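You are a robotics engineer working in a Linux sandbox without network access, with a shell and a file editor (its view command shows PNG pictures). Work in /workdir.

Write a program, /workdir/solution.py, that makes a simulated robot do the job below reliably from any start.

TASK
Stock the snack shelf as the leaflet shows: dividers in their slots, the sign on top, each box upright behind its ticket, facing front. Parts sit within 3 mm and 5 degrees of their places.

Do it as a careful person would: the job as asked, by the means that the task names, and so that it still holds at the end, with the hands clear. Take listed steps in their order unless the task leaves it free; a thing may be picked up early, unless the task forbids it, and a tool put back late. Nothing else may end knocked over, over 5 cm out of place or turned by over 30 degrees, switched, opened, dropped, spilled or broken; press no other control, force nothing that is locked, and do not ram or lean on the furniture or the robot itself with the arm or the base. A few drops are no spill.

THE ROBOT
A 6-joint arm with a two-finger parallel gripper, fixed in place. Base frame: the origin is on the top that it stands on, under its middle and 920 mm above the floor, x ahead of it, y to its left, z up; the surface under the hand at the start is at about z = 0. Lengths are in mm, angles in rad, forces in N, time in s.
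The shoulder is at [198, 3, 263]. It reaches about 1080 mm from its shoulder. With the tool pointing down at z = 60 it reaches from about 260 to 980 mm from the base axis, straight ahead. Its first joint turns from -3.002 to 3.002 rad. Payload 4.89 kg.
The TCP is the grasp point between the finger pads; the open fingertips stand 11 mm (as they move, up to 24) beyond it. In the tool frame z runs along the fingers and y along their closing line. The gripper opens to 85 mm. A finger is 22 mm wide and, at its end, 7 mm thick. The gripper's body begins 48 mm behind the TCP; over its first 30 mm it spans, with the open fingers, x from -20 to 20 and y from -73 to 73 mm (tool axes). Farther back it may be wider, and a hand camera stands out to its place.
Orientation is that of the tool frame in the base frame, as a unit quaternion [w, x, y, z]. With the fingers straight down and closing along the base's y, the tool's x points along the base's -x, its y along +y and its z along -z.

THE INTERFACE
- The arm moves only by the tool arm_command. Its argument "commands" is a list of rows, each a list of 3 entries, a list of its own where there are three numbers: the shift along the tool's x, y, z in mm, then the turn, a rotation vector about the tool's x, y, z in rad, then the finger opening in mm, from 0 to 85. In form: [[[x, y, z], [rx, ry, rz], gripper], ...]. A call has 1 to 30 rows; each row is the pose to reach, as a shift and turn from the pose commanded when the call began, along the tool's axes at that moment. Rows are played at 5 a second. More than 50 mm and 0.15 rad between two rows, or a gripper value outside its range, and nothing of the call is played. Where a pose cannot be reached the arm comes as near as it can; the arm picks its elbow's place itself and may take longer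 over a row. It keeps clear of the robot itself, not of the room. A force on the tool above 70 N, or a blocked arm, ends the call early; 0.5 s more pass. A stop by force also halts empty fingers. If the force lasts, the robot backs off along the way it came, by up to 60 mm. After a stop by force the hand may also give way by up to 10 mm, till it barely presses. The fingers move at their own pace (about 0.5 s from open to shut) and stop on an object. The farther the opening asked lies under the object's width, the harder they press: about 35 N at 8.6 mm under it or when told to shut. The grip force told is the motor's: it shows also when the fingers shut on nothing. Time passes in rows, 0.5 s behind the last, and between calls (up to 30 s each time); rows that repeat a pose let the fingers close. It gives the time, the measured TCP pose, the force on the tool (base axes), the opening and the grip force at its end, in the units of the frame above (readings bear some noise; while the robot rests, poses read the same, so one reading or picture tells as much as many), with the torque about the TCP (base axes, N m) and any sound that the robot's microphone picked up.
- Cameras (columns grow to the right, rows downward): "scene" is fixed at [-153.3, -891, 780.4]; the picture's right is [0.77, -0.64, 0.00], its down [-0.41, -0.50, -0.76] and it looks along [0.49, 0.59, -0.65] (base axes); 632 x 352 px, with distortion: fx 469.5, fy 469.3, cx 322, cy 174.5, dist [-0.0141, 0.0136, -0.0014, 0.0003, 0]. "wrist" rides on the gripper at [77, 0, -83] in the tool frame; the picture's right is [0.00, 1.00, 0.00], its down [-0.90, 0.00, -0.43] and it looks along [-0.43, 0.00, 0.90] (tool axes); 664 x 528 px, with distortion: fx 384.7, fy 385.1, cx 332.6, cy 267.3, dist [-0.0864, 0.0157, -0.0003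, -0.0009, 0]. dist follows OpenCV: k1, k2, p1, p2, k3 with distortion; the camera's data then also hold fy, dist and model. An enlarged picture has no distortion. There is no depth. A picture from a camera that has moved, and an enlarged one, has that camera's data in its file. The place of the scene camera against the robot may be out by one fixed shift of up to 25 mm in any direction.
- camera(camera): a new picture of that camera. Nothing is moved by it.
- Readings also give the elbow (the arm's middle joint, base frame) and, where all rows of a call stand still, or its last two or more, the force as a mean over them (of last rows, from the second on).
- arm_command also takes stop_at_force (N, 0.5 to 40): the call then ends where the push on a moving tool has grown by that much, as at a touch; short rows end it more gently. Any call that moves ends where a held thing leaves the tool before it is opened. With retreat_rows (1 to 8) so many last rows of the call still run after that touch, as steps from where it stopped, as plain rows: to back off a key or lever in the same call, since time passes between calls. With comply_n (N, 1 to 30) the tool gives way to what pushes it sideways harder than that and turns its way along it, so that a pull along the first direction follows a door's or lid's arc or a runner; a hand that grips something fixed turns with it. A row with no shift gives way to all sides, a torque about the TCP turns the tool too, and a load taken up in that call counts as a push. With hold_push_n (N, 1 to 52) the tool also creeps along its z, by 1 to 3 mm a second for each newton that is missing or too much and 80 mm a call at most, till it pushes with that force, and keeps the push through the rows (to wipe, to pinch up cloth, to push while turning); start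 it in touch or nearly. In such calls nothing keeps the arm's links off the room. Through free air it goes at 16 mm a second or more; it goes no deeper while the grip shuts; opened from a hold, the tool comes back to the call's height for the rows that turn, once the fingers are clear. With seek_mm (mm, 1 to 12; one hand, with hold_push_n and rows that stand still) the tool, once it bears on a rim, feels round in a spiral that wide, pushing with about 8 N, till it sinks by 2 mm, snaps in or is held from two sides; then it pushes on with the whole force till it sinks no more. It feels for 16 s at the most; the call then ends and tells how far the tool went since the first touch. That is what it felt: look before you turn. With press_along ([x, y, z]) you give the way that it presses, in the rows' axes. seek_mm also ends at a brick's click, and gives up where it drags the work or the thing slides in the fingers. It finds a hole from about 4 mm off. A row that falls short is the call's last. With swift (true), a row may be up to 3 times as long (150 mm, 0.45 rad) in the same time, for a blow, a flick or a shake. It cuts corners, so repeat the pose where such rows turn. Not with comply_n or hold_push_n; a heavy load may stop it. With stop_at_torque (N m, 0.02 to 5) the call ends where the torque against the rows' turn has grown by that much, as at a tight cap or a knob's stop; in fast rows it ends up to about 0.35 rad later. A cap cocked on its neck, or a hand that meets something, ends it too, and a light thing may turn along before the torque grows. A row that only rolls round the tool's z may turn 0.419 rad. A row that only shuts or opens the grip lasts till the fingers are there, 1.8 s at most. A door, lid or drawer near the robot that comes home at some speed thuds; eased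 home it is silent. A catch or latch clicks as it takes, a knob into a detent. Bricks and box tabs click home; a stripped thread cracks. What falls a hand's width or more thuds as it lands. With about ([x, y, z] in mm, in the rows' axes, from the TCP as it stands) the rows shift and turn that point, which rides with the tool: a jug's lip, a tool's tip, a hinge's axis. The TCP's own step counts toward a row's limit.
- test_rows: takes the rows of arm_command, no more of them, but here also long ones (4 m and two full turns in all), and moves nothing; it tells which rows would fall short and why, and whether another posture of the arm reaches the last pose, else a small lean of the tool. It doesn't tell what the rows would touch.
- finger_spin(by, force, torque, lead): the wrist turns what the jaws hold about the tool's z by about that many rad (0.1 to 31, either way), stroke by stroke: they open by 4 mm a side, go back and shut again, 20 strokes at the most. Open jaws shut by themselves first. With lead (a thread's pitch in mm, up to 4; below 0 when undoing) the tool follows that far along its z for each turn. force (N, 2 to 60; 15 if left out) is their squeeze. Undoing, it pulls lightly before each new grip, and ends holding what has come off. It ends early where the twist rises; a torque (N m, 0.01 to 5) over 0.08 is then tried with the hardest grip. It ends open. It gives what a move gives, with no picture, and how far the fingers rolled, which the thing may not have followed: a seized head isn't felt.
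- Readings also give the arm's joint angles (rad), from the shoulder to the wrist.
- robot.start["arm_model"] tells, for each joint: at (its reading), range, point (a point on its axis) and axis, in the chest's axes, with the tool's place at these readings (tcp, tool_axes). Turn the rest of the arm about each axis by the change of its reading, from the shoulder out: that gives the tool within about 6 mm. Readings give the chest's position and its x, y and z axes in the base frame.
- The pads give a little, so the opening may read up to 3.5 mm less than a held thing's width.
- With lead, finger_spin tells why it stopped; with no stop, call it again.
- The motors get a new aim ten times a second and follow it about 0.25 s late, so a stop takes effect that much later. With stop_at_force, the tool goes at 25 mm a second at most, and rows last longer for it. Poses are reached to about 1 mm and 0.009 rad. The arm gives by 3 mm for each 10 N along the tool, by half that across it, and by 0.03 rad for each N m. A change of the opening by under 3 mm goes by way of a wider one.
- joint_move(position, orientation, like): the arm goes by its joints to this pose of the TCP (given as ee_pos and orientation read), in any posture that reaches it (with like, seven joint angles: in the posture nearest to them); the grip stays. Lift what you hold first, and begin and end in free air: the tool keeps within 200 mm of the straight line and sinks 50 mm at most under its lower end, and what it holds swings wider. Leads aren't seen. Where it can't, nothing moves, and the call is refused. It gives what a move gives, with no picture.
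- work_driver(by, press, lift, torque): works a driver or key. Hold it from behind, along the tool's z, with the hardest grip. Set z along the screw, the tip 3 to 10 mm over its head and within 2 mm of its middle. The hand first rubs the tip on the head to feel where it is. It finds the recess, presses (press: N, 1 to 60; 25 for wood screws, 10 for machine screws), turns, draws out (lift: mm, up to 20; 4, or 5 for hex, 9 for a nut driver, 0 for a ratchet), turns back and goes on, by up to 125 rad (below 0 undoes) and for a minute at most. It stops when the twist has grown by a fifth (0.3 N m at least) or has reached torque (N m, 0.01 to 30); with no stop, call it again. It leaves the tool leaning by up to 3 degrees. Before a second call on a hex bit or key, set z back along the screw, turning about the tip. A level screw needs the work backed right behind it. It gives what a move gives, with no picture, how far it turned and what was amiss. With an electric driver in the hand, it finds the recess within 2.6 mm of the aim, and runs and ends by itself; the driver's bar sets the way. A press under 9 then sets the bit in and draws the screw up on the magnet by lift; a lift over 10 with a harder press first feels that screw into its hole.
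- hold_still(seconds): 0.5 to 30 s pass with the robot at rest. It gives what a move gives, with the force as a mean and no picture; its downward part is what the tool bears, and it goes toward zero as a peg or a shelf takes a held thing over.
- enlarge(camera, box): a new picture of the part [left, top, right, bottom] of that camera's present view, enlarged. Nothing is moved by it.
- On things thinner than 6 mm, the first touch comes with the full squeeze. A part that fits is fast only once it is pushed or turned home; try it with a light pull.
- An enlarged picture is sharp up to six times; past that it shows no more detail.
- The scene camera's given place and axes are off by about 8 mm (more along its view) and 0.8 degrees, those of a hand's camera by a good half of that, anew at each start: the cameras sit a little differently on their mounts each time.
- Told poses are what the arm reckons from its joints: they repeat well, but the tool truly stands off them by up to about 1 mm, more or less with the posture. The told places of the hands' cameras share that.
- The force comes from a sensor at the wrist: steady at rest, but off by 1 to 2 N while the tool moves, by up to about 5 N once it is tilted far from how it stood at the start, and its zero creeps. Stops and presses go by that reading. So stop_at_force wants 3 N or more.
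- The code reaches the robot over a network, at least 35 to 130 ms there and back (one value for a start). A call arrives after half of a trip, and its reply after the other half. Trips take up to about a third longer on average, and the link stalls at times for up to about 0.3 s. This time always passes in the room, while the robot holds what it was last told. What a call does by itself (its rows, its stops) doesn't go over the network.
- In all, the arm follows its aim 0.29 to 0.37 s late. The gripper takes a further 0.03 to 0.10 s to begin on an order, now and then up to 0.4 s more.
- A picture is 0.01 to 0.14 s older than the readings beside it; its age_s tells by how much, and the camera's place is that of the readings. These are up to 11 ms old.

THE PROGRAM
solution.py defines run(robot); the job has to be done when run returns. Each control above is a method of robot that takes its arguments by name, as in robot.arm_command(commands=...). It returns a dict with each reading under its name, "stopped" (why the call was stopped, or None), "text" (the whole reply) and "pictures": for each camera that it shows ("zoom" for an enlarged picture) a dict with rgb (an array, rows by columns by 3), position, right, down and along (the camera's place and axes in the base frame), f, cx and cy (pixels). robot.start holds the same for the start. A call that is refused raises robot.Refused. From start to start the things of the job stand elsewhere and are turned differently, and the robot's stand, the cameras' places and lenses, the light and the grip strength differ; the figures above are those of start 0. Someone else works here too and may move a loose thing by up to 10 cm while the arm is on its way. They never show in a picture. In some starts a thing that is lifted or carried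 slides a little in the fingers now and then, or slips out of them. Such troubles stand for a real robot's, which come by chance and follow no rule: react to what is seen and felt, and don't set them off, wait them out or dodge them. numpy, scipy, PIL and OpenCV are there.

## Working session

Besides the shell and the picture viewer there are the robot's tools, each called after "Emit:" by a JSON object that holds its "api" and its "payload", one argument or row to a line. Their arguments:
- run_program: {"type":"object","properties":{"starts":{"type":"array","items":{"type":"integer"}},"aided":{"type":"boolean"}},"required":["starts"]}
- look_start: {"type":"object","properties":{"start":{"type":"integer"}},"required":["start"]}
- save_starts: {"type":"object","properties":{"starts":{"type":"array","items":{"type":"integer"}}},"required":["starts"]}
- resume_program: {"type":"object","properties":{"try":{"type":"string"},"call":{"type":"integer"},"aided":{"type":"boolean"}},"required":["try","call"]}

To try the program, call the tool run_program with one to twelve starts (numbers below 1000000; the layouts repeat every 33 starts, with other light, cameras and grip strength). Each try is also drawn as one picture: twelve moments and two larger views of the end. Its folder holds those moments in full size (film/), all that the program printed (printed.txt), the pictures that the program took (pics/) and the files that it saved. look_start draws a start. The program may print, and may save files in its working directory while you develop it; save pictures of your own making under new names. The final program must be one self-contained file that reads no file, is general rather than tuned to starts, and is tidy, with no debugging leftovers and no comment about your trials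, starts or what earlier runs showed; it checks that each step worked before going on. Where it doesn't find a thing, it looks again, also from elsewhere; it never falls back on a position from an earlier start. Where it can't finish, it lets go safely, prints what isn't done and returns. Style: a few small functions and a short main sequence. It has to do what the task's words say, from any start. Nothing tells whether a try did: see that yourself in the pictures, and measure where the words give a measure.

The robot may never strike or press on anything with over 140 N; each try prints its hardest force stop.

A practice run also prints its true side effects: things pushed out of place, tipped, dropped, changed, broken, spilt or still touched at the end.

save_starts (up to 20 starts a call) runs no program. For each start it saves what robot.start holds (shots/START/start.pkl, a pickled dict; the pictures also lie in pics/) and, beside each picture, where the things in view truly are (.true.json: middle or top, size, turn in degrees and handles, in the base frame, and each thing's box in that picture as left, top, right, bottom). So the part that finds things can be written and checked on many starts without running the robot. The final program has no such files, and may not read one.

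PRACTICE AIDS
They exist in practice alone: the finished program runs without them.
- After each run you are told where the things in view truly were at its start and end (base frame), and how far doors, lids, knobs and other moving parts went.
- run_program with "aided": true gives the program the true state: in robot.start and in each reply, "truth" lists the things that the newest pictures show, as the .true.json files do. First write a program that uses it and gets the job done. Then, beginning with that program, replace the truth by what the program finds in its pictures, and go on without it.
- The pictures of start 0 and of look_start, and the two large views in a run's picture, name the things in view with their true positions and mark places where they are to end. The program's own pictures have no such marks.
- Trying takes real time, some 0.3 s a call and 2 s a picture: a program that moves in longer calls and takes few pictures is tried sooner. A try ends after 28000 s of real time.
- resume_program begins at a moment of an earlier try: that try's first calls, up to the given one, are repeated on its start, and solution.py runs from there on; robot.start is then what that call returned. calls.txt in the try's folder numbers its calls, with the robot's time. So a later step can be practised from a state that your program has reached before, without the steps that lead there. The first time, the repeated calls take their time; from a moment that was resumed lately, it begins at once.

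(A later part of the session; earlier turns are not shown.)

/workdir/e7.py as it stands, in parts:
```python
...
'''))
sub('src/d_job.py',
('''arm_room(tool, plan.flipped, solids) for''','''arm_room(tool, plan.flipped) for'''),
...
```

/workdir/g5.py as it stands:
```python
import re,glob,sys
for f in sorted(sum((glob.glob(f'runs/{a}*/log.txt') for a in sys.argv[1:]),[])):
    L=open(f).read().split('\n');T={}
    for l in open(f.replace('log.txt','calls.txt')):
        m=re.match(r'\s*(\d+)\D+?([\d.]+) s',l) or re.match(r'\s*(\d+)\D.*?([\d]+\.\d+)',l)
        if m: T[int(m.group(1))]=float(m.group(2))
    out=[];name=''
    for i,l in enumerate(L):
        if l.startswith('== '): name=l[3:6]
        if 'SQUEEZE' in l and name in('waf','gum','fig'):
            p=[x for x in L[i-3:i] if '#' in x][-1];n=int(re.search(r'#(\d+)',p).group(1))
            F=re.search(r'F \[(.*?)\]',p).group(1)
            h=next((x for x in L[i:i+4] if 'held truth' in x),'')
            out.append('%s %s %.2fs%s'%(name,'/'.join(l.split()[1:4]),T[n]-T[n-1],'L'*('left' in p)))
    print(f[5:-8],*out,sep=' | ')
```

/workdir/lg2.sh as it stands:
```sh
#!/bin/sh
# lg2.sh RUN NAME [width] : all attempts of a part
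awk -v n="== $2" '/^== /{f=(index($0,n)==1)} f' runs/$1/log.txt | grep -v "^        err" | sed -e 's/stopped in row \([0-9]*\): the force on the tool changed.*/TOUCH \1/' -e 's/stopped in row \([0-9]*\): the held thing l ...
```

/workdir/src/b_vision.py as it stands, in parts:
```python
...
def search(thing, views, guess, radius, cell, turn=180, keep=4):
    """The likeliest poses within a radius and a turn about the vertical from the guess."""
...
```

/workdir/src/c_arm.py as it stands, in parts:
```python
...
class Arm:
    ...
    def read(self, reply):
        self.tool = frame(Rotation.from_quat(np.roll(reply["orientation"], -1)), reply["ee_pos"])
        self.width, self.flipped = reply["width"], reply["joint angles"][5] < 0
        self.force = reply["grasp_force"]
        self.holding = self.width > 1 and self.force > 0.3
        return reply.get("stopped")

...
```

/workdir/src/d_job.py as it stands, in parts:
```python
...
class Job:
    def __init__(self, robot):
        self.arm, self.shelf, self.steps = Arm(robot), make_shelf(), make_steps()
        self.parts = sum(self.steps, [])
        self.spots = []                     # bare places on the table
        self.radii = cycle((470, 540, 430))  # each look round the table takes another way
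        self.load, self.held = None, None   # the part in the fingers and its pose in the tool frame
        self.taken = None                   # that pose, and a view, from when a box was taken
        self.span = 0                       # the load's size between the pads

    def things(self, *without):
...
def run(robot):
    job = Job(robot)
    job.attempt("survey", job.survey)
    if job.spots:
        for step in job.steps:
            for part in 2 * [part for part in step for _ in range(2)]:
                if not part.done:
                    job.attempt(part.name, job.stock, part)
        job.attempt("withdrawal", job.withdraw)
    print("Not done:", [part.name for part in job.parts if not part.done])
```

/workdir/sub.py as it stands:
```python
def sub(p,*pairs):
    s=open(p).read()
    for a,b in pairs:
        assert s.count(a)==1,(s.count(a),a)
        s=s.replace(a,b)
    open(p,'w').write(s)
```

Emit:
{"api": "run_program", "payload": {
  "starts": [167,168,170,133,162,191,166,146,171,172],
  "aided": true
}}

```text
start 167: the program ran to its end; ended at 848 s after 562 calls; force stops 0; side effects: none; picture: runs/073_start167/film.png
truly, at the start (base frame, mm): stepped snack shelf middle [358.0, 43.0, 56.0], turned -90.0 degrees; gummy box middle [291.0, 507.0, 34.0], turned 78.0 degrees; shelf divider middle [293.0, 414.0, 30.0], turned -89.0 degrees; mint box middle [368.0, 347.0, 39.0], turned -134.0 degrees; shelf divider middle [293.0, 384.0, 30.0], turned -89.0 degrees; toffee box middle [437.0, 365.0, 37.0], turned -87.0 degrees; shelf divider middle [288.0, -332.0, 30.0], turned -87.0 degrees; fig roll box middle [357.0, -277.0, 41.0], turned -90.0 degrees; shelf divider middle [286.0, -302.0, 30.0], turned -87.0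 degrees; almond box middle [381.0, -392.0, 38.0], turned -74.0 degrees; pretzel box middle [436.0, 479.0, 54.0], turned -90.0 degrees; shelf divider middle [293.0, 354.0, 30.0], turned -89.0 degrees; wafer box middle [372.0, 491.0, 52.0], turned -38.0 degrees; shelf divider middle [294.0, 324.0, 30.0], turned -89.0 degrees; cocoa box middle [435.0, -387.0, 56.0], turned -85.0 degrees; shelf divider middle [285.0, -272.0, 30.0], turned -87.0 degrees
truly, at the end (base frame, mm): stepped snack shelf middle [358.0, 43.0, 56.0], turned -90.0 degrees; gummy box middle [304.0, 214.0, 52.0], turned -90.0 degrees; shelf divider middle [303.0, -76.0, 34.0], turned 89.0 degrees; mint box middle [305.0, 139.0, 57.0], turned -90.0 degrees; shelf divider middle [306.0, 182.0, 34.0], turned -91.0 degrees; toffee box middle [304.0, 59.0, 55.0], turned -90.0 degrees; shelf divider middle [380.0, 147.0, 90.0], turned -90.0 degrees; fig roll box middle [303.0, -27.0, 59.0], turned -90.0 degrees; shelf divider middle [379.0, -70.0, 90.0], turned -90.0 degrees; almond box middle [302.0, -116.0, 56.0], turned -90.0 degrees; pretzel box middle [381.0, 195.0, 128.0], turned -91.0 degrees; shelf divider middle [305.0, 95.0, 34.0], turned -90.0 degrees; wafer box middle [379.0, 110.0, 126.0], turned -90.0 degrees; shelf divider middle [303.0, 21.0, 34.0], turned -91.0 degrees; cocoa box middle [379.0, 31.0, 130.0], turned -91.0 degrees; shelf divider middle [379.0, -8.0, 90.0], turned -90.0 degrees
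Not done: []

start 168: the program ran to its end; ended at 759 s after 503 calls; force stops 0; side effects: none; picture: runs/073_start168/film.png
truly, at the start (base frame, mm): stepped snack shelf middle [344.0, -57.0, 56.0], turned -90.0 degrees; gummy box middle [261.0, 359.0, 34.0], turned -125.0 degrees; shelf divider middle [247.0, 292.0, 30.0], turned -92.0 degrees; mint box middle [308.0, 250.0, 39.0], turned -88.0 degrees; shelf divider middle [246.0, 262.0, 30.0], turned -92.0 degrees; toffee box middle [389.0, 236.0, 37.0], turned -90.0 degrees; shelf divider middle [277.0, -425.0, 30.0], turned -94.0 degrees; fig roll box middle [352.0, -379.0, 41.0], turned -97.0 degrees; shelf divider middle [279.0, -395.0, 30.0], turned -94.0 degrees; almond box middle [345.0, -492.0, 38.0], turned -93.0 degrees; pretzel box middle [393.0, 350.0, 54.0], turned -93.0 degrees; shelf divider middle [245.0, 232.0, 30.0], turned -92.0 degrees; wafer box middle [321.0, 353.0, 52.0], turned -95.0 degrees; shelf divider middle [244.0, 202.0, 30.0], turned -92.0 degrees; cocoa box middle [417.0, -497.0, 56.0], turned -92.0 degrees; shelf divider middle [281.0, -365.0, 30.0], turned -94.0 degrees
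truly, at the end (base frame, mm): stepped snack shelf middle [344.0, -57.0, 56.0], turned -90.0 degrees; gummy box middle [287.0, 112.0, 52.0], turned -90.0 degrees; shelf divider middle [365.0, -171.0, 90.0], turned -89.0 degrees; mint box middle [287.0, 38.0, 57.0], turned -90.0 degrees; shelf divider middle [288.0, -6.0, 34.0], turned -90.0 degrees; toffee box middle [288.0, -43.0, 55.0], turned -89.0 degrees; shelf divider middle [364.0, 47.0, 90.0], turned -90.0 degrees; fig roll box middle [290.0, -130.0, 59.0], turned -90.0 degrees; shelf divider middle [365.0, -108.0, 90.0], turned -89.0 degrees; almond box middle [289.0, -218.0, 56.0], turned -90.0 degrees; pretzel box middle [363.0, 94.0, 128.0], turned -89.0 degrees; shelf divider middle [289.0, -80.0, 34.0], turned -89.0 degrees; wafer box middle [363.0, 9.0, 126.0], turned -90.0 degrees; shelf divider middle [290.0, -177.0, 34.0], turned 90.0 degrees; cocoa box middle [364.0, -68.0, 130.0], turned -89.0 degrees; shelf divider middle [365.0, -27.0, 90.0], turned -90.0 degrees
Not done: []

start 170: the program ran to its end; ended at 809 s after 541 calls; force stops 0; side effects: none; picture: runs/073_start170/film.png
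truly, at the start (base frame, mm): stepped snack shelf middle [369.0, -13.0, 56.0], turned -89.0 degrees; gummy box middle [316.0, 429.0, 34.0], turned -91.0 degrees; shelf divider middle [311.0, 355.0, 30.0], turned -93.0 degrees; mint box middle [380.0, 300.0, 39.0], turned -92.0 degrees; shelf divider middle [310.0, 325.0, 30.0], turned -93.0 degrees; toffee box middle [452.0, 296.0, 37.0], turned -91.0 degrees; shelf divider middle [277.0, -348.0, 30.0], turned -92.0 degrees; fig roll box middle [351.0, -300.0, 41.0], turned -95.0 degrees; shelf divider middle [278.0, -318.0, 30.0], turned -92.0 degrees; almond box middle [339.0, -425.0, 38.0], turned -122.0 degrees; pretzel box middle [459.0, 409.0, 54.0], turned -94.0 degrees; shelf divider middle [308.0, 295.0, 30.0], turned -93.0 degrees; wafer box middle [406.0, 417.0, 52.0], turned 88.0 degrees; shelf divider middle [306.0, 265.0, 30.0], turned -93.0 degrees; cocoa box middle [419.0, -417.0, 56.0], turned -90.0 degrees; shelf divider middle [280.0, -288.0, 30.0], turned -92.0 degrees
truly, at the end (base frame, mm): stepped snack shelf middle [369.0, -13.0, 56.0], turned -89.0 degrees; gummy box middle [311.0, 157.0, 52.0], turned -90.0 degrees; shelf divider middle [316.0, -133.0, 34.0], turned 91.0 degrees; mint box middle [314.0, 81.0, 57.0], turned -89.0 degrees; shelf divider middle [313.0, 125.0, 34.0], turned -89.0 degrees; toffee box middle [314.0, 2.0, 55.0], turned -89.0 degrees; shelf divider middle [391.0, -126.0, 90.0], turned -89.0 degrees; fig roll box middle [314.0, -84.0, 59.0], turned -89.0 degrees; shelf divider middle [389.0, 91.0, 90.0], turned -89.0 degrees; almond box middle [316.0, -173.0, 56.0], turned -89.0 degrees; pretzel box middle [388.0, 138.0, 128.0], turned -90.0 degrees;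 shelf divider middle [314.0, 38.0, 34.0], turned -90.0 degrees; wafer box middle [389.0, 55.0, 126.0], turned -90.0 degrees; shelf divider middle [314.0, -37.0, 34.0], turned -89.0 degrees; cocoa box middle [390.0, -24.0, 130.0], turned -90.0 degrees; shelf divider middle [391.0, -64.0, 90.0], turned -89.0 degrees
back divider 4: stopped in row 5: the held thing left the tool; the commanded pose is now the measured one
Not done: []

start 133: the program ran to its end; ended at 782 s after 515 calls; force stops 0; side effects: none; picture: runs/073_start133/film.png
truly, at the start (base frame, mm): stepped snack shelf middle [277.0, 185.0, 56.0], turned -49.0 degrees; gummy box middle [-52.0, 458.0, 34.0], turned -40.0 degrees; shelf divider middle [3.0, 409.0, 30.0], turned -42.0 degrees; mint box middle [89.0, 428.0, 39.0], turned -41.0 degrees; shelf divider middle [25.0, 389.0, 30.0], turned -42.0 degrees; shelf divider middle [502.0, -96.0, 30.0], turned -43.0 degrees; fig roll box middle [514.0, -8.0, 41.0], turned -46.0 degrees; shelf divider middle [480.0, -75.0, 30.0], turned -43.0 degrees; almond box middle [598.0, -85.0, 38.0], turned -42.0 degrees; pretzel box middle [69.0, 557.0, 54.0], turned 150.0 degrees; shelf divider middle [47.0, 368.0, 30.0], turned -42.0 degrees; wafer box middle [-2.0, 493.0, 52.0], turned -71.0 degrees; shelf divider middle [70.0, 348.0, 30.0], turned -42.0 degrees; cocoa box middle [646.0, -32.0, 56.0], turned -41.0 degrees; shelf divider middle [458.0, -55.0, 30.0], turned -43.0 degrees; oat box middle [557.0, -146.0, 50.0], turned -41.0 degrees
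truly, at the end (base frame, mm): stepped snack shelf middle [278.0, 186.0, 56.0], turned -50.0 degrees; gummy box middle [126.0, 279.0, 52.0], turned -49.0 degrees; shelf divider middle [146.0, 255.0, 34.0], turned -50.0 degrees; mint box middle [175.0, 222.0, 57.0], turned -50.0 degrees; shelf divider middle [203.0, 190.0, 34.0], turned -50.0 degrees; toffee box middle [226.0, 161.0, 55.0], turned -50.0 degrees; shelf divider middle [226.0, 278.0, 90.0], turned 130.0 degrees; fig roll box middle [282.0, 96.0, 59.0], turned -50.0 degrees; shelf divider middle [274.0, 222.0, 90.0], turned -50.0 degrees; almond box middle [339.0, 28.0, 56.0], turned -49.0 degrees; pretzel box middle [194.0, 316.0, 128.0], turned -50.0 degrees; shelf divider middle [313.0, 59.0, 34.0], turned -50.0 degrees; wafer box middle [251.0, 251.0, 126.0], turned -49.0 degrees; shelf divider middle [251.0, 133.0, 34.0], turned -50.0 degrees; cocoa box middle [300.0, 191.0, 130.0], turned -50.0 degrees; shelf divider middle [327.0, 160.0, 90.0], turned -50.0 degrees
Not done: []

start 162: the program ran to its end; ended at 774 s after 499 calls; force stops 0; side effects: none; picture: runs/073_start162/film.png
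truly, at the start (base frame, mm): stepped snack shelf middle [387.0, 32.0, 56.0], turned -89.0 degrees; gummy box middle [283.0, 469.0, 34.0], turned -86.0 degrees; shelf divider middle [286.0, 395.0, 30.0], turned -88.0 degrees; mint box middle [359.0, 346.0, 39.0], turned -87.0 degrees; shelf divider middle [286.0, 365.0, 30.0], turned -88.0 degrees; toffee box middle [431.0, 348.0, 37.0], turned -86.0 degrees; fig roll box middle [353.0, -266.0, 41.0], turned -91.0 degrees; almond box middle [362.0, -364.0, 38.0], turned 72.0 degrees; pretzel box middle [428.0, 462.0, 54.0], turned -89.0 degrees; shelf divider middle [287.0, 335.0, 30.0], turned -88.0 degrees; wafer box middle [356.0, 460.0, 52.0], turned -91.0 degrees; shelf divider middle [288.0, 305.0, 30.0], turned -88.0 degrees; cocoa box middle [429.0, -377.0, 56.0], turned -86.0 degrees; oat box middle [296.0, -385.0, 50.0], turned -53.0 degrees; cheese bite box middle [425.0, -263.0, 54.0], turned -89.0 degrees; header sign middle [489.0, 407.0, 77.0], turned -88.0 degrees
truly, at the end (base frame, mm): stepped snack shelf middle [387.0, 32.0, 56.0], turned -89.0 degrees; gummy box middle [329.0, 200.0, 52.0], turned -89.0 degrees; shelf divider middle [335.0, -89.0, 34.0], turned -89.0 degrees; mint box middle [330.0, 128.0, 57.0], turned -89.0 degrees; shelf divider middle [331.0, 82.0, 34.0], turned -89.0 degrees; toffee box middle [331.0, 46.0, 55.0], turned -89.0 degrees; shelf divider middle [409.0, -18.0, 90.0], turned -89.0 degrees; fig roll box middle [334.0, -39.0, 59.0], turned -88.0 degrees; shelf divider middle [330.0, 169.0, 34.0], turned -89.0 degrees; almond box middle [335.0, -129.0, 56.0], turned -89.0 degrees; pretzel box middle [404.0, 185.0, 128.0], turned -89.0 degrees; shelf divider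 middle [409.0, -81.0, 90.0], turned -89.0 degrees; wafer box middle [405.0, 100.0, 126.0], turned -89.0 degrees; shelf divider middle [333.0, 8.0, 34.0], turned -89.0 degrees; cocoa box middle [408.0, 22.0, 130.0], turned -89.0 degrees; shelf divider middle [407.0, 62.0, 90.0], turned -89.0 degrees
Not done: []

start 191: the program ran to its end; ended at 921 s after 661 calls; force stops 0; side effects: none; picture: runs/073_start191/film.png
truly, at the start (base frame, mm): stepped snack shelf middle [288.0, 182.0, 56.0], turned -51.0 degrees; gummy box middle [-31.0, 442.0, 34.0], turned -158.0 degrees; shelf divider middle [-5.0, 409.0, 30.0], turned -49.0 degrees; mint box middle [95.0, 422.0, 39.0], turned 133.0 degrees; shelf divider middle [15.0, 386.0, 30.0], turned -49.0 degrees; toffee box middle [138.0, 465.0, 37.0], turned -47.0 degrees; shelf divider middle [511.0, -119.0, 30.0], turned -43.0 degrees; fig roll box middle [523.0, -31.0, 41.0], turned -46.0 degrees; shelf divider middle [490.0, -98.0, 30.0], turned -43.0 degrees; almond box middle [607.0, -109.0, 38.0], turned -42.0 degrees; pretzel box middle [63.0, 551.0, 54.0], turned -50.0 degrees; shelf divider middle [34.0, 364.0, 30.0], turned -49.0 degrees; wafer box middle [9.0, 504.0, 52.0], turned -52.0 degrees; shelf divider middle [54.0, 341.0, 30.0], turned -49.0 degrees; cocoa box middle [656.0, -56.0, 56.0], turned -41.0 degrees; shelf divider middle [468.0, -78.0, 30.0], turned -43.0 degrees
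truly, at the end (base frame, mm): stepped snack shelf middle [288.0, 182.0, 56.0], turned -51.0 degrees; gummy box middle [138.0, 278.0, 52.0], turned -51.0 degrees; shelf divider middle [158.0, 254.0, 34.0], turned -51.0 degrees; mint box middle [187.0, 219.0, 57.0], turned -51.0 degrees; shelf divider middle [213.0, 187.0, 34.0], turned -51.0 degrees; toffee box middle [236.0, 158.0, 55.0], turned -50.0 degrees; shelf divider middle [238.0, 275.0, 90.0], turned -50.0 degrees; fig roll box middle [307.0, 102.0, 59.0], turned -51.0 degrees; shelf divider middle [286.0, 219.0, 90.0], turned -51.0 degrees; almond box middle [347.0, 24.0, 56.0], turned -51.0 degrees; pretzel box middle [207.0, 313.0, 128.0], turned -51.0 degrees; shelf divider middle [261.0, 129.0, 34.0], turned -51.0 degrees; wafer box middle [263.0, 246.0, 126.0], turned -51.0 degrees; shelf divider middle [322.0, 54.0, 34.0], turned -51.0 degrees; cocoa box middle [311.0, 186.0, 130.0], turned -51.0 degrees; shelf divider middle [337.0, 156.0, 90.0], turned -50.0 degrees
fig rolls: it left the fingers
fig rolls: it was not found
fig rolls: it was not found
fig rolls: it was not found
Not done: ['fig rolls']

start 166: the program ran to its end; ended at 804 s after 532 calls; force stops 0; side effects: none; picture: runs/073_start166/film.png
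truly, at the start (base frame, mm): stepped snack shelf middle [277.0, 185.0, 56.0], turned -49.0 degrees; gummy box middle [-52.0, 458.0, 34.0], turned -40.0 degrees; shelf divider middle [3.0, 409.0, 30.0], turned -42.0 degrees; mint box middle [89.0, 428.0, 39.0], turned -41.0 degrees; shelf divider middle [25.0, 389.0, 30.0], turned -42.0 degrees; toffee box middle [129.0, 480.0, 37.0], turned -123.0 degrees; shelf divider middle [502.0, -96.0, 30.0], turned -43.0 degrees; fig roll box middle [514.0, -8.0, 41.0], turned -46.0 degrees; shelf divider middle [480.0, -75.0, 30.0], turned -43.0 degrees; almond box middle [598.0, -85.0, 38.0], turned -42.0 degrees; pretzel box middle [69.0, 557.0, 54.0], turned 150.0 degrees; shelf divider middle [47.0, 368.0, 30.0], turned -42.0 degrees; wafer box middle [-2.0, 493.0, 52.0], turned -71.0 degrees; shelf divider middle [70.0, 348.0, 30.0], turned -42.0 degrees; cocoa box middle [646.0, -32.0, 56.0], turned -41.0 degrees; shelf divider middle [458.0, -55.0, 30.0], turned -43.0 degrees
truly, at the end (base frame, mm): stepped snack shelf middle [277.0, 185.0, 56.0], turned -49.0 degrees; gummy box middle [125.0, 278.0, 52.0], turned -50.0 degrees; shelf divider middle [314.0, 59.0, 34.0], turned 131.0 degrees; mint box middle [174.0, 222.0, 57.0], turned -49.0 degrees; shelf divider middle [273.0, 221.0, 90.0], turned -49.0 degrees; toffee box middle [226.0, 161.0, 55.0], turned -49.0 degrees; shelf divider middle [225.0, 278.0, 90.0], turned 131.0 degrees; fig roll box middle [281.0, 95.0, 59.0], turned -49.0 degrees; shelf divider middle [367.0, 113.0, 90.0], turned -50.0 degrees; almond box middle [339.0, 29.0, 56.0], turned -50.0 degrees; pretzel box middle [193.0, 315.0, 128.0], turned -49.0 degrees; shelf divider middle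 [202.0, 189.0, 34.0], turned -49.0 degrees; wafer box middle [250.0, 248.0, 126.0], turned -50.0 degrees; shelf divider middle [250.0, 132.0, 34.0], turned -49.0 degrees; cocoa box middle [299.0, 192.0, 130.0], turned -50.0 degrees; shelf divider middle [147.0, 255.0, 34.0], turned -49.0 degrees
Not done: []

start 146: the program ran to its end; ended at 751 s after 504 calls; force stops 0; side effects: none; picture: runs/073_start146/film.png
truly, at the start (base frame, mm): stepped snack shelf middle [345.0, 28.0, 56.0], turned -85.0 degrees; gummy box middle [268.0, 432.0, 34.0], turned 164.0 degrees; shelf divider middle [270.0, 380.0, 30.0], turned -94.0 degrees; mint box middle [339.0, 325.0, 39.0], turned -93.0 degrees; shelf divider middle [268.0, 351.0, 30.0], turned -94.0 degrees; toffee box middle [410.0, 320.0, 37.0], turned -92.0 degrees; shelf divider middle [279.0, -338.0, 30.0], turned -93.0 degrees; fig roll box middle [335.0, -306.0, 41.0], turned 86.0 degrees; shelf divider middle [280.0, -308.0, 30.0], turned -93.0 degrees; almond box middle [348.0, -405.0, 38.0], turned -92.0 degrees; pretzel box middle [418.0, 434.0, 54.0], turned -95.0 degrees; shelf divider middle [266.0, 321.0, 30.0], turned -94.0 degrees; wafer box middle [346.0, 439.0, 52.0], turned -97.0 degrees; shelf divider middle [264.0, 291.0, 30.0], turned -94.0 degrees; cocoa box middle [419.0, -408.0, 56.0], turned -91.0 degrees; shelf divider middle [282.0, -278.0, 30.0], turned -93.0 degrees
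truly, at the end (base frame, mm): stepped snack shelf middle [345.0, 28.0, 56.0], turned -85.0 degrees; gummy box middle [276.0, 191.0, 52.0], turned -85.0 degrees; shelf divider middle [356.0, 133.0, 90.0], turned -85.0 degrees; mint box middle [283.0, 118.0, 57.0], turned -85.0 degrees; shelf divider middle [363.0, 58.0, 90.0], turned -85.0 degrees; toffee box middle [289.0, 37.0, 55.0], turned -85.0 degrees; shelf divider middle [370.0, -22.0, 90.0], turned -85.0 degrees; fig roll box middle [297.0, -49.0, 59.0], turned -85.0 degrees; shelf divider middle [376.0, -84.0, 90.0], turned -85.0 degrees; almond box middle [305.0, -136.0, 56.0], turned -85.0 degrees; pretzel box middle [352.0, 181.0, 128.0], turned -85.0 degrees; shelf divider middle [292.0, -1.0, 34.0], turned -85.0 degrees; wafer box middle [360.0, 95.0, 126.0], turned -85.0 degrees; shelf divider middle [279.0, 160.0, 34.0], turned -85.0 degrees; cocoa box middle [366.0, 19.0, 130.0], turned -85.0 degrees; shelf divider middle [302.0, -97.0, 34.0], turned -85.0 degrees
Not done: []

start 171: the program ran to its end; ended at 763 s after 491 calls; force stops 0; side effects: none; picture: runs/073_start171/film.png
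truly, at the start (base frame, mm): stepped snack shelf middle [360.0, 30.0, 56.0], turned -98.0 degrees; gummy box middle [257.0, 468.0, 34.0], turned -65.0 degrees; shelf divider middle [264.0, 401.0, 30.0], turned -95.0 degrees; mint box middle [332.0, 345.0, 39.0], turned -94.0 degrees; shelf divider middle [262.0, 372.0, 30.0], turned -95.0 degrees; toffee box middle [404.0, 339.0, 37.0], turned -93.0 degrees; shelf divider middle [285.0, -340.0, 30.0], turned -88.0 degrees; fig roll box middle [355.0, -287.0, 41.0], turned -91.0 degrees; shelf divider middle [284.0, -310.0, 30.0], turned -88.0 degrees; almond box middle [360.0, -401.0, 38.0], turned -87.0 degrees; pretzel box middle [413.0, 452.0, 54.0], turned -96.0 degrees; shelf divider middle [259.0, 342.0, 30.0], turned -95.0 degrees; wafer box middle [341.0, 458.0, 52.0], turned -98.0 degrees; shelf divider middle [257.0, 312.0, 30.0], turned -95.0 degrees; cocoa box middle [431.0, -398.0, 56.0], turned -86.0 degrees; shelf divider middle [283.0, -280.0, 30.0], turned -88.0 degrees
truly, at the end (base frame, mm): stepped snack shelf middle [360.0, 30.0, 56.0], turned -98.0 degrees; gummy box middle [329.0, 205.0, 52.0], turned -97.0 degrees; shelf divider middle [303.0, 15.0, 34.0], turned -98.0 degrees; mint box middle [320.0, 133.0, 57.0], turned -98.0 degrees; shelf divider middle [313.0, 89.0, 34.0], turned -98.0 degrees; toffee box middle [308.0, 54.0, 55.0], turned -97.0 degrees; shelf divider middle [395.0, 131.0, 90.0], turned -98.0 degrees; fig roll box middle [295.0, -33.0, 59.0], turned -98.0 degrees; shelf divider middle [385.0, 56.0, 90.0], turned -98.0 degrees; almond box middle [285.0, -121.0, 56.0], turned -98.0 degrees; pretzel box middle [401.0, 179.0, 128.0], turned -98.0 degrees; shelf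 divider middle [324.0, 174.0, 34.0], turned -97.0 degrees; wafer box middle [389.0, 93.0, 126.0], turned -98.0 degrees; shelf divider middle [290.0, -81.0, 34.0], turned -97.0 degrees; cocoa box middle [379.0, 16.0, 130.0], turned -97.0 degrees; shelf divider middle [366.0, -85.0, 90.0], turned -98.0 degrees
Not done: []

start 172: the program ran to its end; ended at 750 s after 492 calls; force stops 0; side effects: none; picture: runs/073_start172/film.png
truly, at the start (base frame, mm): stepped snack shelf middle [380.0, 34.0, 56.0], turned -91.0 degrees; gummy box middle [311.0, 484.0, 34.0], turned -94.0 degrees; shelf divider middle [304.0, 411.0, 30.0], turned -96.0 degrees; mint box middle [371.0, 353.0, 39.0], turned -95.0 degrees; shelf divider middle [301.0, 381.0, 30.0], turned -96.0 degrees; toffee box middle [443.0, 346.0, 37.0], turned -94.0 degrees; shelf divider middle [287.0, -347.0, 30.0], turned -86.0 degrees; fig roll box middle [355.0, -291.0, 41.0], turned -89.0 degrees; shelf divider middle [285.0, -317.0, 30.0], turned -86.0 degrees; almond box middle [363.0, -404.0, 38.0], turned -85.0 degrees; pretzel box middle [454.0, 460.0, 54.0], turned -97.0 degrees; shelf divider middle [298.0, 351.0, 30.0], turned -96.0 degrees; wafer box middle [382.0, 467.0, 52.0], turned -99.0 degrees; shelf divider middle [295.0, 321.0, 30.0], turned -96.0 degrees; cocoa box middle [435.0, -399.0, 56.0], turned -84.0 degrees; shelf divider middle [283.0, -287.0, 30.0], turned -86.0 degrees
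truly, at the end (base frame, mm): stepped snack shelf middle [380.0, 34.0, 56.0], turned -91.0 degrees; gummy box middle [327.0, 205.0, 52.0], turned -91.0 degrees; shelf divider middle [400.0, -17.0, 90.0], turned -91.0 degrees; mint box middle [327.0, 132.0, 57.0], turned -91.0 degrees; shelf divider middle [329.0, 174.0, 34.0], turned -91.0 degrees; toffee box middle [325.0, 50.0, 55.0], turned -91.0 degrees; shelf divider middle [402.0, 138.0, 90.0], turned -91.0 degrees; fig roll box middle [324.0, -37.0, 59.0], turned -91.0 degrees; shelf divider middle [401.0, 64.0, 90.0], turned -91.0 degrees; almond box middle [321.0, -124.0, 56.0], turned -91.0 degrees; pretzel box middle [404.0, 185.0, 128.0], turned -91.0 degrees; shelf divider middle [398.0, -80.0, 90.0], turned -91.0 degrees; wafer box middle [401.0, 101.0, 126.0], turned -91.0 degrees; shelf divider middle [325.0, 13.0, 34.0], turned -91.0 degrees; cocoa box middle [400.0, 23.0, 130.0], turned -91.0 degrees; shelf divider middle [322.0, -84.0, 34.0], turned -91.0 degrees
Not done: []
```

```bash
cd /workdir; python3 rep.py 073 | cut -c1-700; python3 g5.py 073 | cut -c1-330; ./lg2.sh 073_start191 "fig rolls" 200 | head -70
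```

```text
073_start133 | bd2 v19 miss(0,-0,4 p-0) | fd2 v35 sight[-0. -2. -4.] SEEK[0.2, 2.4, -0.4] tugT miss(2,1,7 p1) | fd4 v43 sight[ 0. -3. -2.] | sign flip sight[-13.  -1.  -0.] ver[ 1.2 -3.4  0.1] | wafers T4 flip | cocoa flip hold(0,-6,0 m101) hold(0,-6,0 m76) | oats v68 ver[ 1.2  2.3 -0.4] | mints v83 hold(-0,-19,1 m88) hold(-0,-19,1 m76) | toffee v88 hold(0,-3,-0 m89) | fig ro v93 LEFT | almond v98 flip | ['END real 1219 cpu 86'] 
   unseen ['back divider 4', 'sign', 'cheese bites'] off: []
   boxes mean [-0.35 -0.19  0.  ] sd [0.5  0.83 0.  ]
073_start146 | sign flip ver[0.5 3.3 0.1] | wafers T6 sight[-2. -0.  2.] | cocoa v61 hold(-0,-5,-0 m90) hold(0,-11,-0 m62) | cheese v71 hold(0,-5,0 m179) hold(0,-5,0 m175) | mints T3 flip | almond v96 flip | ['END real 1124 cpu 87'] 
   unseen ['front divider 2', 'sign', 'oats', 'cheese bites'] off: []
   boxes mean [0.36 0.19 0.  ] sd [0.53 0.48 0.  ]
073_start162 | sign flip ver[ 1.  -2.5  0.1] | almond v96 flip | ['END real 1140 cpu 82'] 
   unseen [] off: [('mints', [-2.6, -0.1, 0.0], 0, 0)]
   boxes mean [-0.85 -0.13  0.05] sd [0.81 0.69 0.14]
073_start166 | fd1 T2 flip SEEK[1.2, -0.2, -0.9] tugT miss(0,-1,25 p-0) | pretze v51 hold(-0,-4,-0 m141) hold(-0,-4,-0 m127) | wafers T5 flip | cheese v71 ver[-2.7  0.6 -1. ] | gummie flip LEFT LEFT | almond v96 flip | ['END real 1258 cpu 86'] 
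   unseen ['back divider 3', 'sign', 'oats', 'cheese bites'] off: []
   boxes mean [-0.71  0.25  0.  ] sd [0.87 0.49 0.  ]
073_start167 | sign flip found(200,4,145)(493.9422.5150.0|-89.3) | wafers v74 sight[-3. -2. -3.] | oats v84 sight[-0. -1.  4.] | gummie v94 LEFT LEFT | mints T2 flip | almond v114 flip | ['END real 1306 cpu 102'] 
   unseen ['back divider 2', 'sign', 'oats', 'cheese bites'] off: []
   boxes mean [-0.73  0.53  0.  ] sd [0.76 0.61 0.  ]
073_start168 | bd1 v15 ver[1.7 2.1 0.7] | sign flip ver[ 0.3 -3.6  0.1] | cocoa v61 hold(0,-4,0 m74) | cheese v71 sight[-1. -1. -4.] | ['END real 1203 cpu 90'] 
   unseen ['sign', 'cheese bites'] off: []
   boxes mean [ 0.16 -0.54  0.  ] sd [0.69 0.78 0.  ]
073_start170 | bd4 v27 LEFT !!stopped in row 5: the held thing left the tool; th | bd4 v29 found(34,4,52)(277.1-346.553.6|-2.3) | fd4 v57 SEEK[0.1, -0.4, -0.2] tugT miss(1,-0,13 p0) | cheese v85 hold(-0,-7,-1 m195) hold(-0,-7,-1 m174) | mints flip sight[-4. -1.  1.] | almond v110 flip | ['END real 1223 cpu 90'] 
   unseen ['back divider 2', 'sign', 'oats', 'cheese bites'] off: []
   boxes mean [-0.58 -0.02  0.  ] sd [0.94 0.72 0.  ]
073_start171 | bd1 v15 SEEK[-0.3, -1.5, -13.9] | bd2 v19 SEEK[-0.2, -0.8, -13.9] | bd3 v23 sight[-1. -4. -1.] SEEK[-0.3, -1.2, -13.9] | bd4 v27 sight[-0. -4. -2.] SEEK[-0.3, -0.9, -13.8] | fd2 flip shelf[ 2.2 -0.4]0.87 | fd3 v39 sight[ 3. -2. -0.] | sign flip shelf[-2.   1.6]0.81 | oats v66 sight[-3. -2.  1.] | fig ro v91 sight[-2. -3. -2.] shelf[ 1.5 -1.7]0.85 | almond v96 flip | ['END real 1165 cpu 88'] 
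   unseen ['back divider 3', 'sign', 'oats', 'cheese bites'] off: [('mints', [-2.3, 1.6, 0.0], 0, 0), ('toffee', [-3.0, 0.1, 0.0], 1, 0), ('front divider 2', [-1.0, 0.5, 0.0], 0, 3)]
   boxes mean [-0.88  0.38  0.  ] sd [1.11 0.82 0.  ]
073_start172 | sign flip ver[0.8 2.9 0. ] | mints v81 hold(-1,-12,-1 m108) hold(-1,-12,-1 m77) | almond v96 flip | ['END real 1115 cpu 85'] 
   unseen ['front divider 2', 'sign', 'oats', 'cheese bites'] off: [('mints', [-2.3, -0.1, 0.0], 0, 0)]
   boxes mean [-0.64 -0.39  0.  ] sd [0.86 0.68 0.  ]
073_start191 | fd1 T2 flip | sign flip ver[ 0.2 -3.5  0.1] | wafers T4 flip | oats v66 hold(-0,-6,-1 m92) hold(-0,-6,-1 m70) | gummie T2 flip LEFT | fig ro v91 LEFT LEFT hold(0,-25,-0 m81) hold(-14,2,-19 m1) !!it left the fingers | fig ro flip T8 !!it was not found | almond v108 shelf[-0.4  0. ]0.53 | fig ro v113 T8 !!it was not found | fig ro T9 !!it was not found | ['END real 1374 cpu 140'] 
   unseen ['back divider 4', 'sign', 'oats', 'cheese bites'] off: [('fig rolls', [2.2, 18.6, 0.0], 0, 41)]
   boxes mean [0.24 0.16 0.  ] sd [0.93 0.47 0.  ]
073_start133 | waf 29.2/30.1/1.0 1.50s | waf 29.2/30.1/0.3 1.50s | waf 29.1/29.4/1.5 1.50s | gum 27.6/27.5/1.3 1.70s | fig 27.6/28.2/1.3 1.50s
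073_start146 | waf 29.2/29.7/2.7 1.50s | gum 27.6/27.2/2.2 1.70s | fig 27.6/26.9/1.9 1.50s
073_start162 | waf 29.2/29.5/2.0 1.70s | gum 27.6/26.6/2.1 1.80s | fig 27.6/26.3/2.2 1.50s
073_start166 | waf 29.2/29.4/1.1 1.50s | gum 27.6/27.2/0.1 1.80sL | gum 27.6/28.2/1.3 1.50s | fig 27.6/28.2/1.3 1.40s
073_start167 | waf 29.2/30.0/1.3 1.60s | gum 27.6/27.9/0.9 1.60s | gum 27.6/27.9/0.0 1.80sL | gum 27.5/27.9/0.5 1.60s | gum 27.3/27.6/0.5 1.50s | gum 27.0/27.2/0.8 1.60s | fig 27.6/27.9/1.1 1.50s
073_start168 | waf 29.2/29.5/2.0 1.60s | gum 27.6/26.7/2.1 2.20s | fig 27.6/26.7/2.5 1.70s
073_start170 | waf 29.2/30.1/0.8 1.50s | waf 29.2/29.6/2.0 1.60s | gum 27.6/28.0/1.3 1.60s | fig 27.6/28.0/1.2 1.50s
073_start171 | waf 29.2/29.6/2.9 1.60s | gum 27.6/26.4/2.8 1.70s | fig 27.6/26.8/2.5 1.70s
073_start172 | waf 29.2/29.9/1.0 1.50s | waf 29.2/29.7/2.1 1.60s | gum 27.6/27.3/1.8 1.70s | fig 27.6/26.8/1.8 1.80s
073_start191 | waf 29.2/30.0/0.9 1.50s | waf 29.2/29.6/1.8 1.50s | gum 27.6/28.0/1.7 1.50s | fig 27.6/28.0/1.0 1.50s | fig 27.6/28.0/0.1 1.80sL | fig 27.5/28.4/0.2 1.50s | fig 27.3/27.6/1.0 1.50s
== fig rolls (523.1 -30.9 78.2 | -45.9) real 1043 cpu 81
 plan flip True cost 5.5 span 30 lean 7 tilt 0 tip [ 0. 0. -40.] final True at (523.1 -30.9 78.2 | -45.9)
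 #456 n=25 t=676 [478.5, 29.3, 217.0] F [0.5, 0.4, -0.6] w 60.4 0.1 
 #457 n=8 t=678 [523.7, -31.3, 146.1] F [0.3, -0.3, 0.1] w 60.4 0.0 
 #458 view 91
 fit sightings [-0.6 1.2 -0. ] 0.89 [-0.6 1.2 -0. ] 0.89
 fit top [-0. 0. 0.] support 0.93
 #459 n=2 t=680 [523.2, -29.5, 146.1] F [0.7, 0.3, 0.2] w 44.4 0.1 
 #460 n=18 t=685 [523.3, -29.7, 61.7] F [0.3, 0.2, 0.6] w 44.4 0.1 
 #461 n=3 t=686 [523.3, -29.8, 61.8] F [0.4, 0.1, 0.8] w 28.0 1.0 
 SQUEEZE 27.6 28.0 1.0 None
 #462 n=3 t=688 [523.3, -29.8, 61.8] F [0.7, 0.1, 0.5] w 44.0 0.0 
 #463 n=3 t=689 [523.4, -29.8, 62.0] F [0.1, 0.3, 0.3] w 28.0 0.1 LEFT 3
 SQUEEZE 27.6 28.0 0.1 LEFT 3
 #464 n=3 t=691 [523.4, -29.9, 62.0] F [0.2, 0.5, 0.5] w 44.0 0.1 
 #465 n=3 t=692 [523.4, -29.9, 62.0] F [0.0, 0.4, 0.4] w 28.4 0.2 
 SQUEEZE 27.5 28.4 0.2 None
 #466 n=3 t=694 [523.4, -29.9, 62.0] F [0.2, 0.5, 0.6] w 44.4 0.2 
 #467 n=3 t=695 [523.4, -29.9, 62.0] F [0.1, 0.0, 0.3] w 27.6 1.0 
 SQUEEZE 27.3 27.6 1.0 None
 #468 view 92
 held truth - belief [-0.2 -0.1 -0.3] -46.0 0
 #469 n=5 t=697 [523.4, -30.0, 86.9] F [0.4, -0.2, -1.1] w 27.6 1.2 
 #471 n=14 t=701 [285.0, 86.7, 182.9] F [0.5, -0.2, -1.3] w 27.6 1.3 
 #472 view 93
 held truth - belief [ 2.1 1.5 -25.3] -50.0 6
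 TRUTH fig roll box [523.0, -30.0, 41.0] -46.0 -> [289.0, 90.0, 137.0] -50.0 6
 fit check_hold [ 0.1 -25.3 -0.5] marks 81
 fit track_shelf [-0.4 0.6 -0. 0. 0. -0.1] support 0.68 (287.9 182.4 0.2 | -50.6)
 #473 n=9 t=704 [282.1, 84.9, 156.3] F [0.4, -0.4, -1.7] w 27.6 1.5 
 #474 n=15 t=708 [282.2, 85.1, 106.1] F [0.5, -0.4, -0.4] w 27.2 0.0 
 #475 view 94
 held truth - belief [20.3 12.9 -1.4] -51.0 41
 TRUTH fig roll box [289.0, 90.0, 137.0] -50.0 -> [307.0, 102.0, 59.0] -51.0 41
 fit check_hold [-14.5 1.7 -19.2] marks 1
!! TROUBLE fig rolls it left the fingers
 #476 n=3 t=710 [282.2, 85.1, 106.1] F [0.3, -0.4, -0.6] w 40.4 0.1 
 #477 n=7 t=712 [282.1, 84.9, 165.9] F [-0.2, -0.2, -0.5] w 40.4 0.0 
== fig rolls None real 1093 cpu 84
 #479 n=9 t=714 [367.5, 258.8, 340.1] F [0.6, -0.4, -1.2] w 40.4 0.1 
 #480 joint n=0 t=720 [367.7, 258.8, 340.3] F [0.3, -0.4, -1.0] w 40.4 0.1 
 #483 n=25 t=725 [353.3, 41.3, 339.3] F [0.7, 1.0, 1.0] w 85.2 0.0 
 #484 n=3 t=727 [347.2, 26.6, 340.2] F [0.8, -0.1, 1.0] w 85.2 0.0 
 #485 view 95
 #487 n=5 t=728 [501.0, 72.9, 339.5] F [0.1, 0.1, 1.4] w 85.2 0.0 
 #488 view 96
 #490 n=7 t=731 [436.1, 282.9, 340.1] F [0.5, -0.7, 0.7] w 85.2 0.1 
 #491 view 97
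 #492 test: row 4 (row 4: the arm would meet the robot's body; short by 16.0 mm and 0.017 rad;
 #493 test: row 5 (row 5: the arm would meet the robot's body; short by 16.0 mm and 0.0 rad; n
 #494 test: row 18, 19 (row 18: the arm would meet the robot's body; short by 5.0 mm and 0.0 r
 #495 test: row 16, 17, 18 (row 16: the arm would meet the robot's body; short by 25.0 mm and 
 #496 test: row 4 (row 4: the arm would meet the robot's body; short by 16.0 mm and 0.017 rad;
 #497 test: row 5 (row 5: the arm would meet the robot's body; short by 16.0 mm and 0.0 rad; n
 #498 test: row 18, 19 (row 18: the arm would meet the robot's body; short by 5.0 mm and 0.0 r
 #499 test: row 16, 17, 18 (row 16: the arm would meet the robot's body; short by 25.0 mm and 
 cands r 220
 #502 n=25 t=742 [182.0, -506.1, 338.0] F [0.7, 1.2, 0.6] w 85.2 0.1 
 #503 view 98
 #505 n=6 t=744 [347.2, -414.4, 340.0] F [0.6, 0.1, 0.9] w 85.2 0.1 
 #506 view 99
 #508 n=6 t=746 [467.6, -269.5, 340.0] F [-0.1, -0.4, 1.2] w 85.2 0.0 
 #509 view 100
 #511 n=6 t=748 [531.6, -94.3, 340.4] F [0.4, 0.3, 0.8] w 85.2 0.0 
 #512 view 101
 #514 n=6 t=750 [532.0, 93.8, 340.7] F [0.2, -0.2, 0.8] w 85.2 0.0 
 #515 view 102
 #517 n=6 t=752 [466.6, 269.9, 339.8] F [0.4, -0.2, 0.5] w 85.2 0.2 
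 #518 view 103
 #520 n=6 t=754 [347.1, 414.2, 339.9] F [0.1, -0.7, 0.3] w 85.2 0.0 
```

```bash
cd /workdir; python3 - <<'E'
import glob,re,numpy as np
rows=[]
for f in sorted(glob.glob('runs/06[0-5]*/log.txt')+glob.glob('runs/073*/log.txt')):
    txt=open(f).read()
    for blk in txt.split('\n== ')[1:]:
        name=blk[:6]
        if not any(k in name for k in('fig','gumm','wafer')): continue
        L=blk.split('\n');F=[];W=[];Z=[];on=False;sl=[]
        for l in L:
            if 'SQUEEZE' in l: on=True;F=[];W=[];Z=[];ask=l.split()[1]
            m=re.search(r'F \[(.*?)\] w ([\d.]+) ([\d.]+)',l)
            if m and on and float(m.group(2))<31: F.append(float(m.group(3)));W.append(float(m.group(2)));Z.append(float(m.group(1).split(',')[2]))
            if 'check_hold' in l: sl.append([round(float(x)) for x in re.findall(r'-?\d+\.?\d*',l)[:3]])
        if F: rows.append((name,np.median(F[:4]),np.median(W[:4]),np.median(Z[:3]),ask,sl,f[5:17],re.findall(r'TROUBLE (.{0,40})',blk)))
for k in('fig','gumm','wafer'):
    R=sorted([r for r in rows if k in r[0]],key=lambda r:r[1])
    print(k,len(R),'weight',np.median([r[3] for r in R]),'forces',np.percentile([r[1] for r in R],[10,25,50,75]))
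    for i,r in enumerate(R):
        if r[7] or any(abs(s[1])>1 or abs(s[2])>2 for s in r[5]): print('  ',i,'%.1f w%.1f'%r[1:3],*r[4:])
E
```

```text
fig 54 weight -0.9 forces [1.165 1.35  1.75  2.2  ]
   0 0.3 w27.6 27.6 [] 065_start170 ['fig rolls stopped in row 8: the held thi']
   2 1.1 w28.2 27.6 [[0, 0, 0], [0, -3, 0]] 065_start166 []
   4 1.1 w27.9 27.6 [[0, -5, 0], [0, -5, 0]] 063_start139 []
   12 1.2 w27.6 27.3 [[0, -25, 0], [-14, 2, -19]] 073_start191 ['fig rolls it left the fingers']
   27 1.8 w26.7 27.6 [[0, 0, 0], [0, 1, 0]] 064_start151 ['fig rolls it left the fingers']
   44 2.3 w26.7 27.6 [[0, -3, 0], [0, -3, 0]] 065_start168 []
   46 2.5 w26.4 27.6 [[0, 0, 0], [22, -20, 26], [22, -21, 26], [22, -20, 25]] 063_start153 []
gumm 57 weight -0.5 forces [1.11 1.5  1.85 2.3 ]
   2 0.9 w28.1 27.6 [[0, 0, 0], [22, -3, 41], [22, -3, 41], [22, -3, 41], [22, -3, 42], [23, -2, 40], [22, -2, 40], [22, -3, 41], [22, -3, 41], [21, -3, 42], [23, -2, 40], [22, -3, 41], [22, -2, 41], [23, -2, 40], [22, -3, 41], [22, -2, 41], [22, -3, 41], [22, -3, 42], [20, -4, 44], [22, -3, 42], [22, -2, 41], [22, -3, 42], [22, -3, 42], [21, -3, 42], [22, -3, 41], [22, -3, 41]] 065_start167 ['gummies there is no way there']
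   6 1.1 w28.1 27.6 [[0, 0, 0], [-1, 1, -1], [0, 0, 0], [0, 1, 0], [0, 0, 0], [0, 0, 0], [0, 0, 0], [0, 0, 1]] 061_start58/ ['gummies it does not stand up']
   8 1.2 w28.1 27.6 [[0, 0, 0], [0, 0, 0], [0, 0, 0], [0, 1, 0], [0, 0, 0], [0, 1, 0], [0, 0, 0], [0, 1, 1]] 061_start58/ ['gummies it does not stand up']
   9 1.2 w27.4 27.6 [] 064_start146 ['gummies stopped in row 8: the held thing']
   14 1.5 w27.6 27.6 [[0, 0, 0], [0, 0, 0], [0, 0, 0], [0, 1, 0], [0, 0, 0], [0, 0, 0], [0, 0, 0], [0, 0, 0]] 061_start58/ ['gummies it does not stand up']
   22 1.8 w27.1 27.6 [[0, 0, 0], [0, 1, 0], [0, 0, 0], [-1, 1, 0], [0, 0, 0], [0, 0, 0], [0, 0, 0], [0, 0, 0]] 061_start58/ ['gummies it does not stand up']
   28 1.9 w27.2 27.6 [[0, 0, 0], [-2, 3, 2]] 064_start151 []
   37 2.1 w26.2 26.6 [[0, -2, 0], [0, -2, 0]] 064_start133 []
   40 2.2 w26.9 27.6 [[1, -7, 0], [1, -7, 1]] 061_start103 []
   41 2.2 w26.9 27.6 [[0, 0, 0], [3, 5, -4], [0, 1, 0], [29, -18, -12], [30, -16, 55], [9, -39, 20], [10, -52, -15], [11, -33, 7], [11, -33, 2], [14, -53, -23], [14, -52, -23], [16, -39, 1], [15, -41, 10], [21, -38, 17], [22, -36, 23], [7, -33, 15]] 064_start146 ['gummies it does not go in']
   54 3.5 w25.6 27.6 [[0, 0, 0], [0, 0, 0]] 064_start160 ['gummies it is not in its place']
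wafer 52 weight -0.5 forces [0.91 1.45 1.95 2.4 ]
   0 0.1 w27.2 26.8 [[35, -2, 11]] 065_start167 ['wafers it left the fingers']
   1 0.1 w29.3 28.8 [[30, -4, -14]] 065_start167 ['wafers it left the fingers']
   2 0.1 w26.4 26.8 [[19, -26, -3]] 065_start167 ['wafers it left the fingers']
   5 0.9 w26.9 26.8 [[0, -2, 0], [0, -2, 0]] 065_start170 []
   51 8.6 w28.8 28.8 [[1, -7, 2], [1, -7, 2]] 063_start143 []
```

```bash
cd /workdir; python3 - <<'E'
from sub import sub
sub('src/d_job.py',
('''            for part in 2 * [part for part in step for _ in range(2)]:
''','''            for _, part, _ in product(range(2), step, range(2)):    # two rounds of two tries each
'''),
('''    print("Not done:", [part.name for part in job.parts if not part.done])
''','''    left = [part.name for part in job.parts if not part.done]
    print("Not done: " + ", ".join(left) if left else "The shelf is stocked.")
'''),
('''        self.spots = []                     # bare places on the table
        self.radii = cycle((470, 540, 430))  # each look round the table takes another way
        self.load, self.held = None, None   # the part in the fingers and its pose in the tool frame
        self.taken = None                   # that pose, and a view, from when a box was taken
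        self.span = 0                       # the load's size between the pads
''','''        self.spots = []                       # bare places on the table
        self.radii = cycle((470, 540, 430))   # each look round the table takes another way
        self.load, self.held = None, None     # the part in the fingers, and its pose in the tool frame
        self.taken = None                     # that pose, and a view, from when a box was taken
        self.span = 0                         # the load's size between the pads
'''))
E
./build.sh final; awk 'length>112' solution.py; python3 -m pyflakes solution.py 2>&1 | head; grep -n "open(\|truth\|pickle" solution.py; cp solution.py tmp/final_a.py
```

```text
1271 solution.py
        if (depth > 11 or not less) and distance(part.shape.points, hand_shape(span + 16).faces(tool)).min() > 6:
python3.13: No module named pyflakes
```

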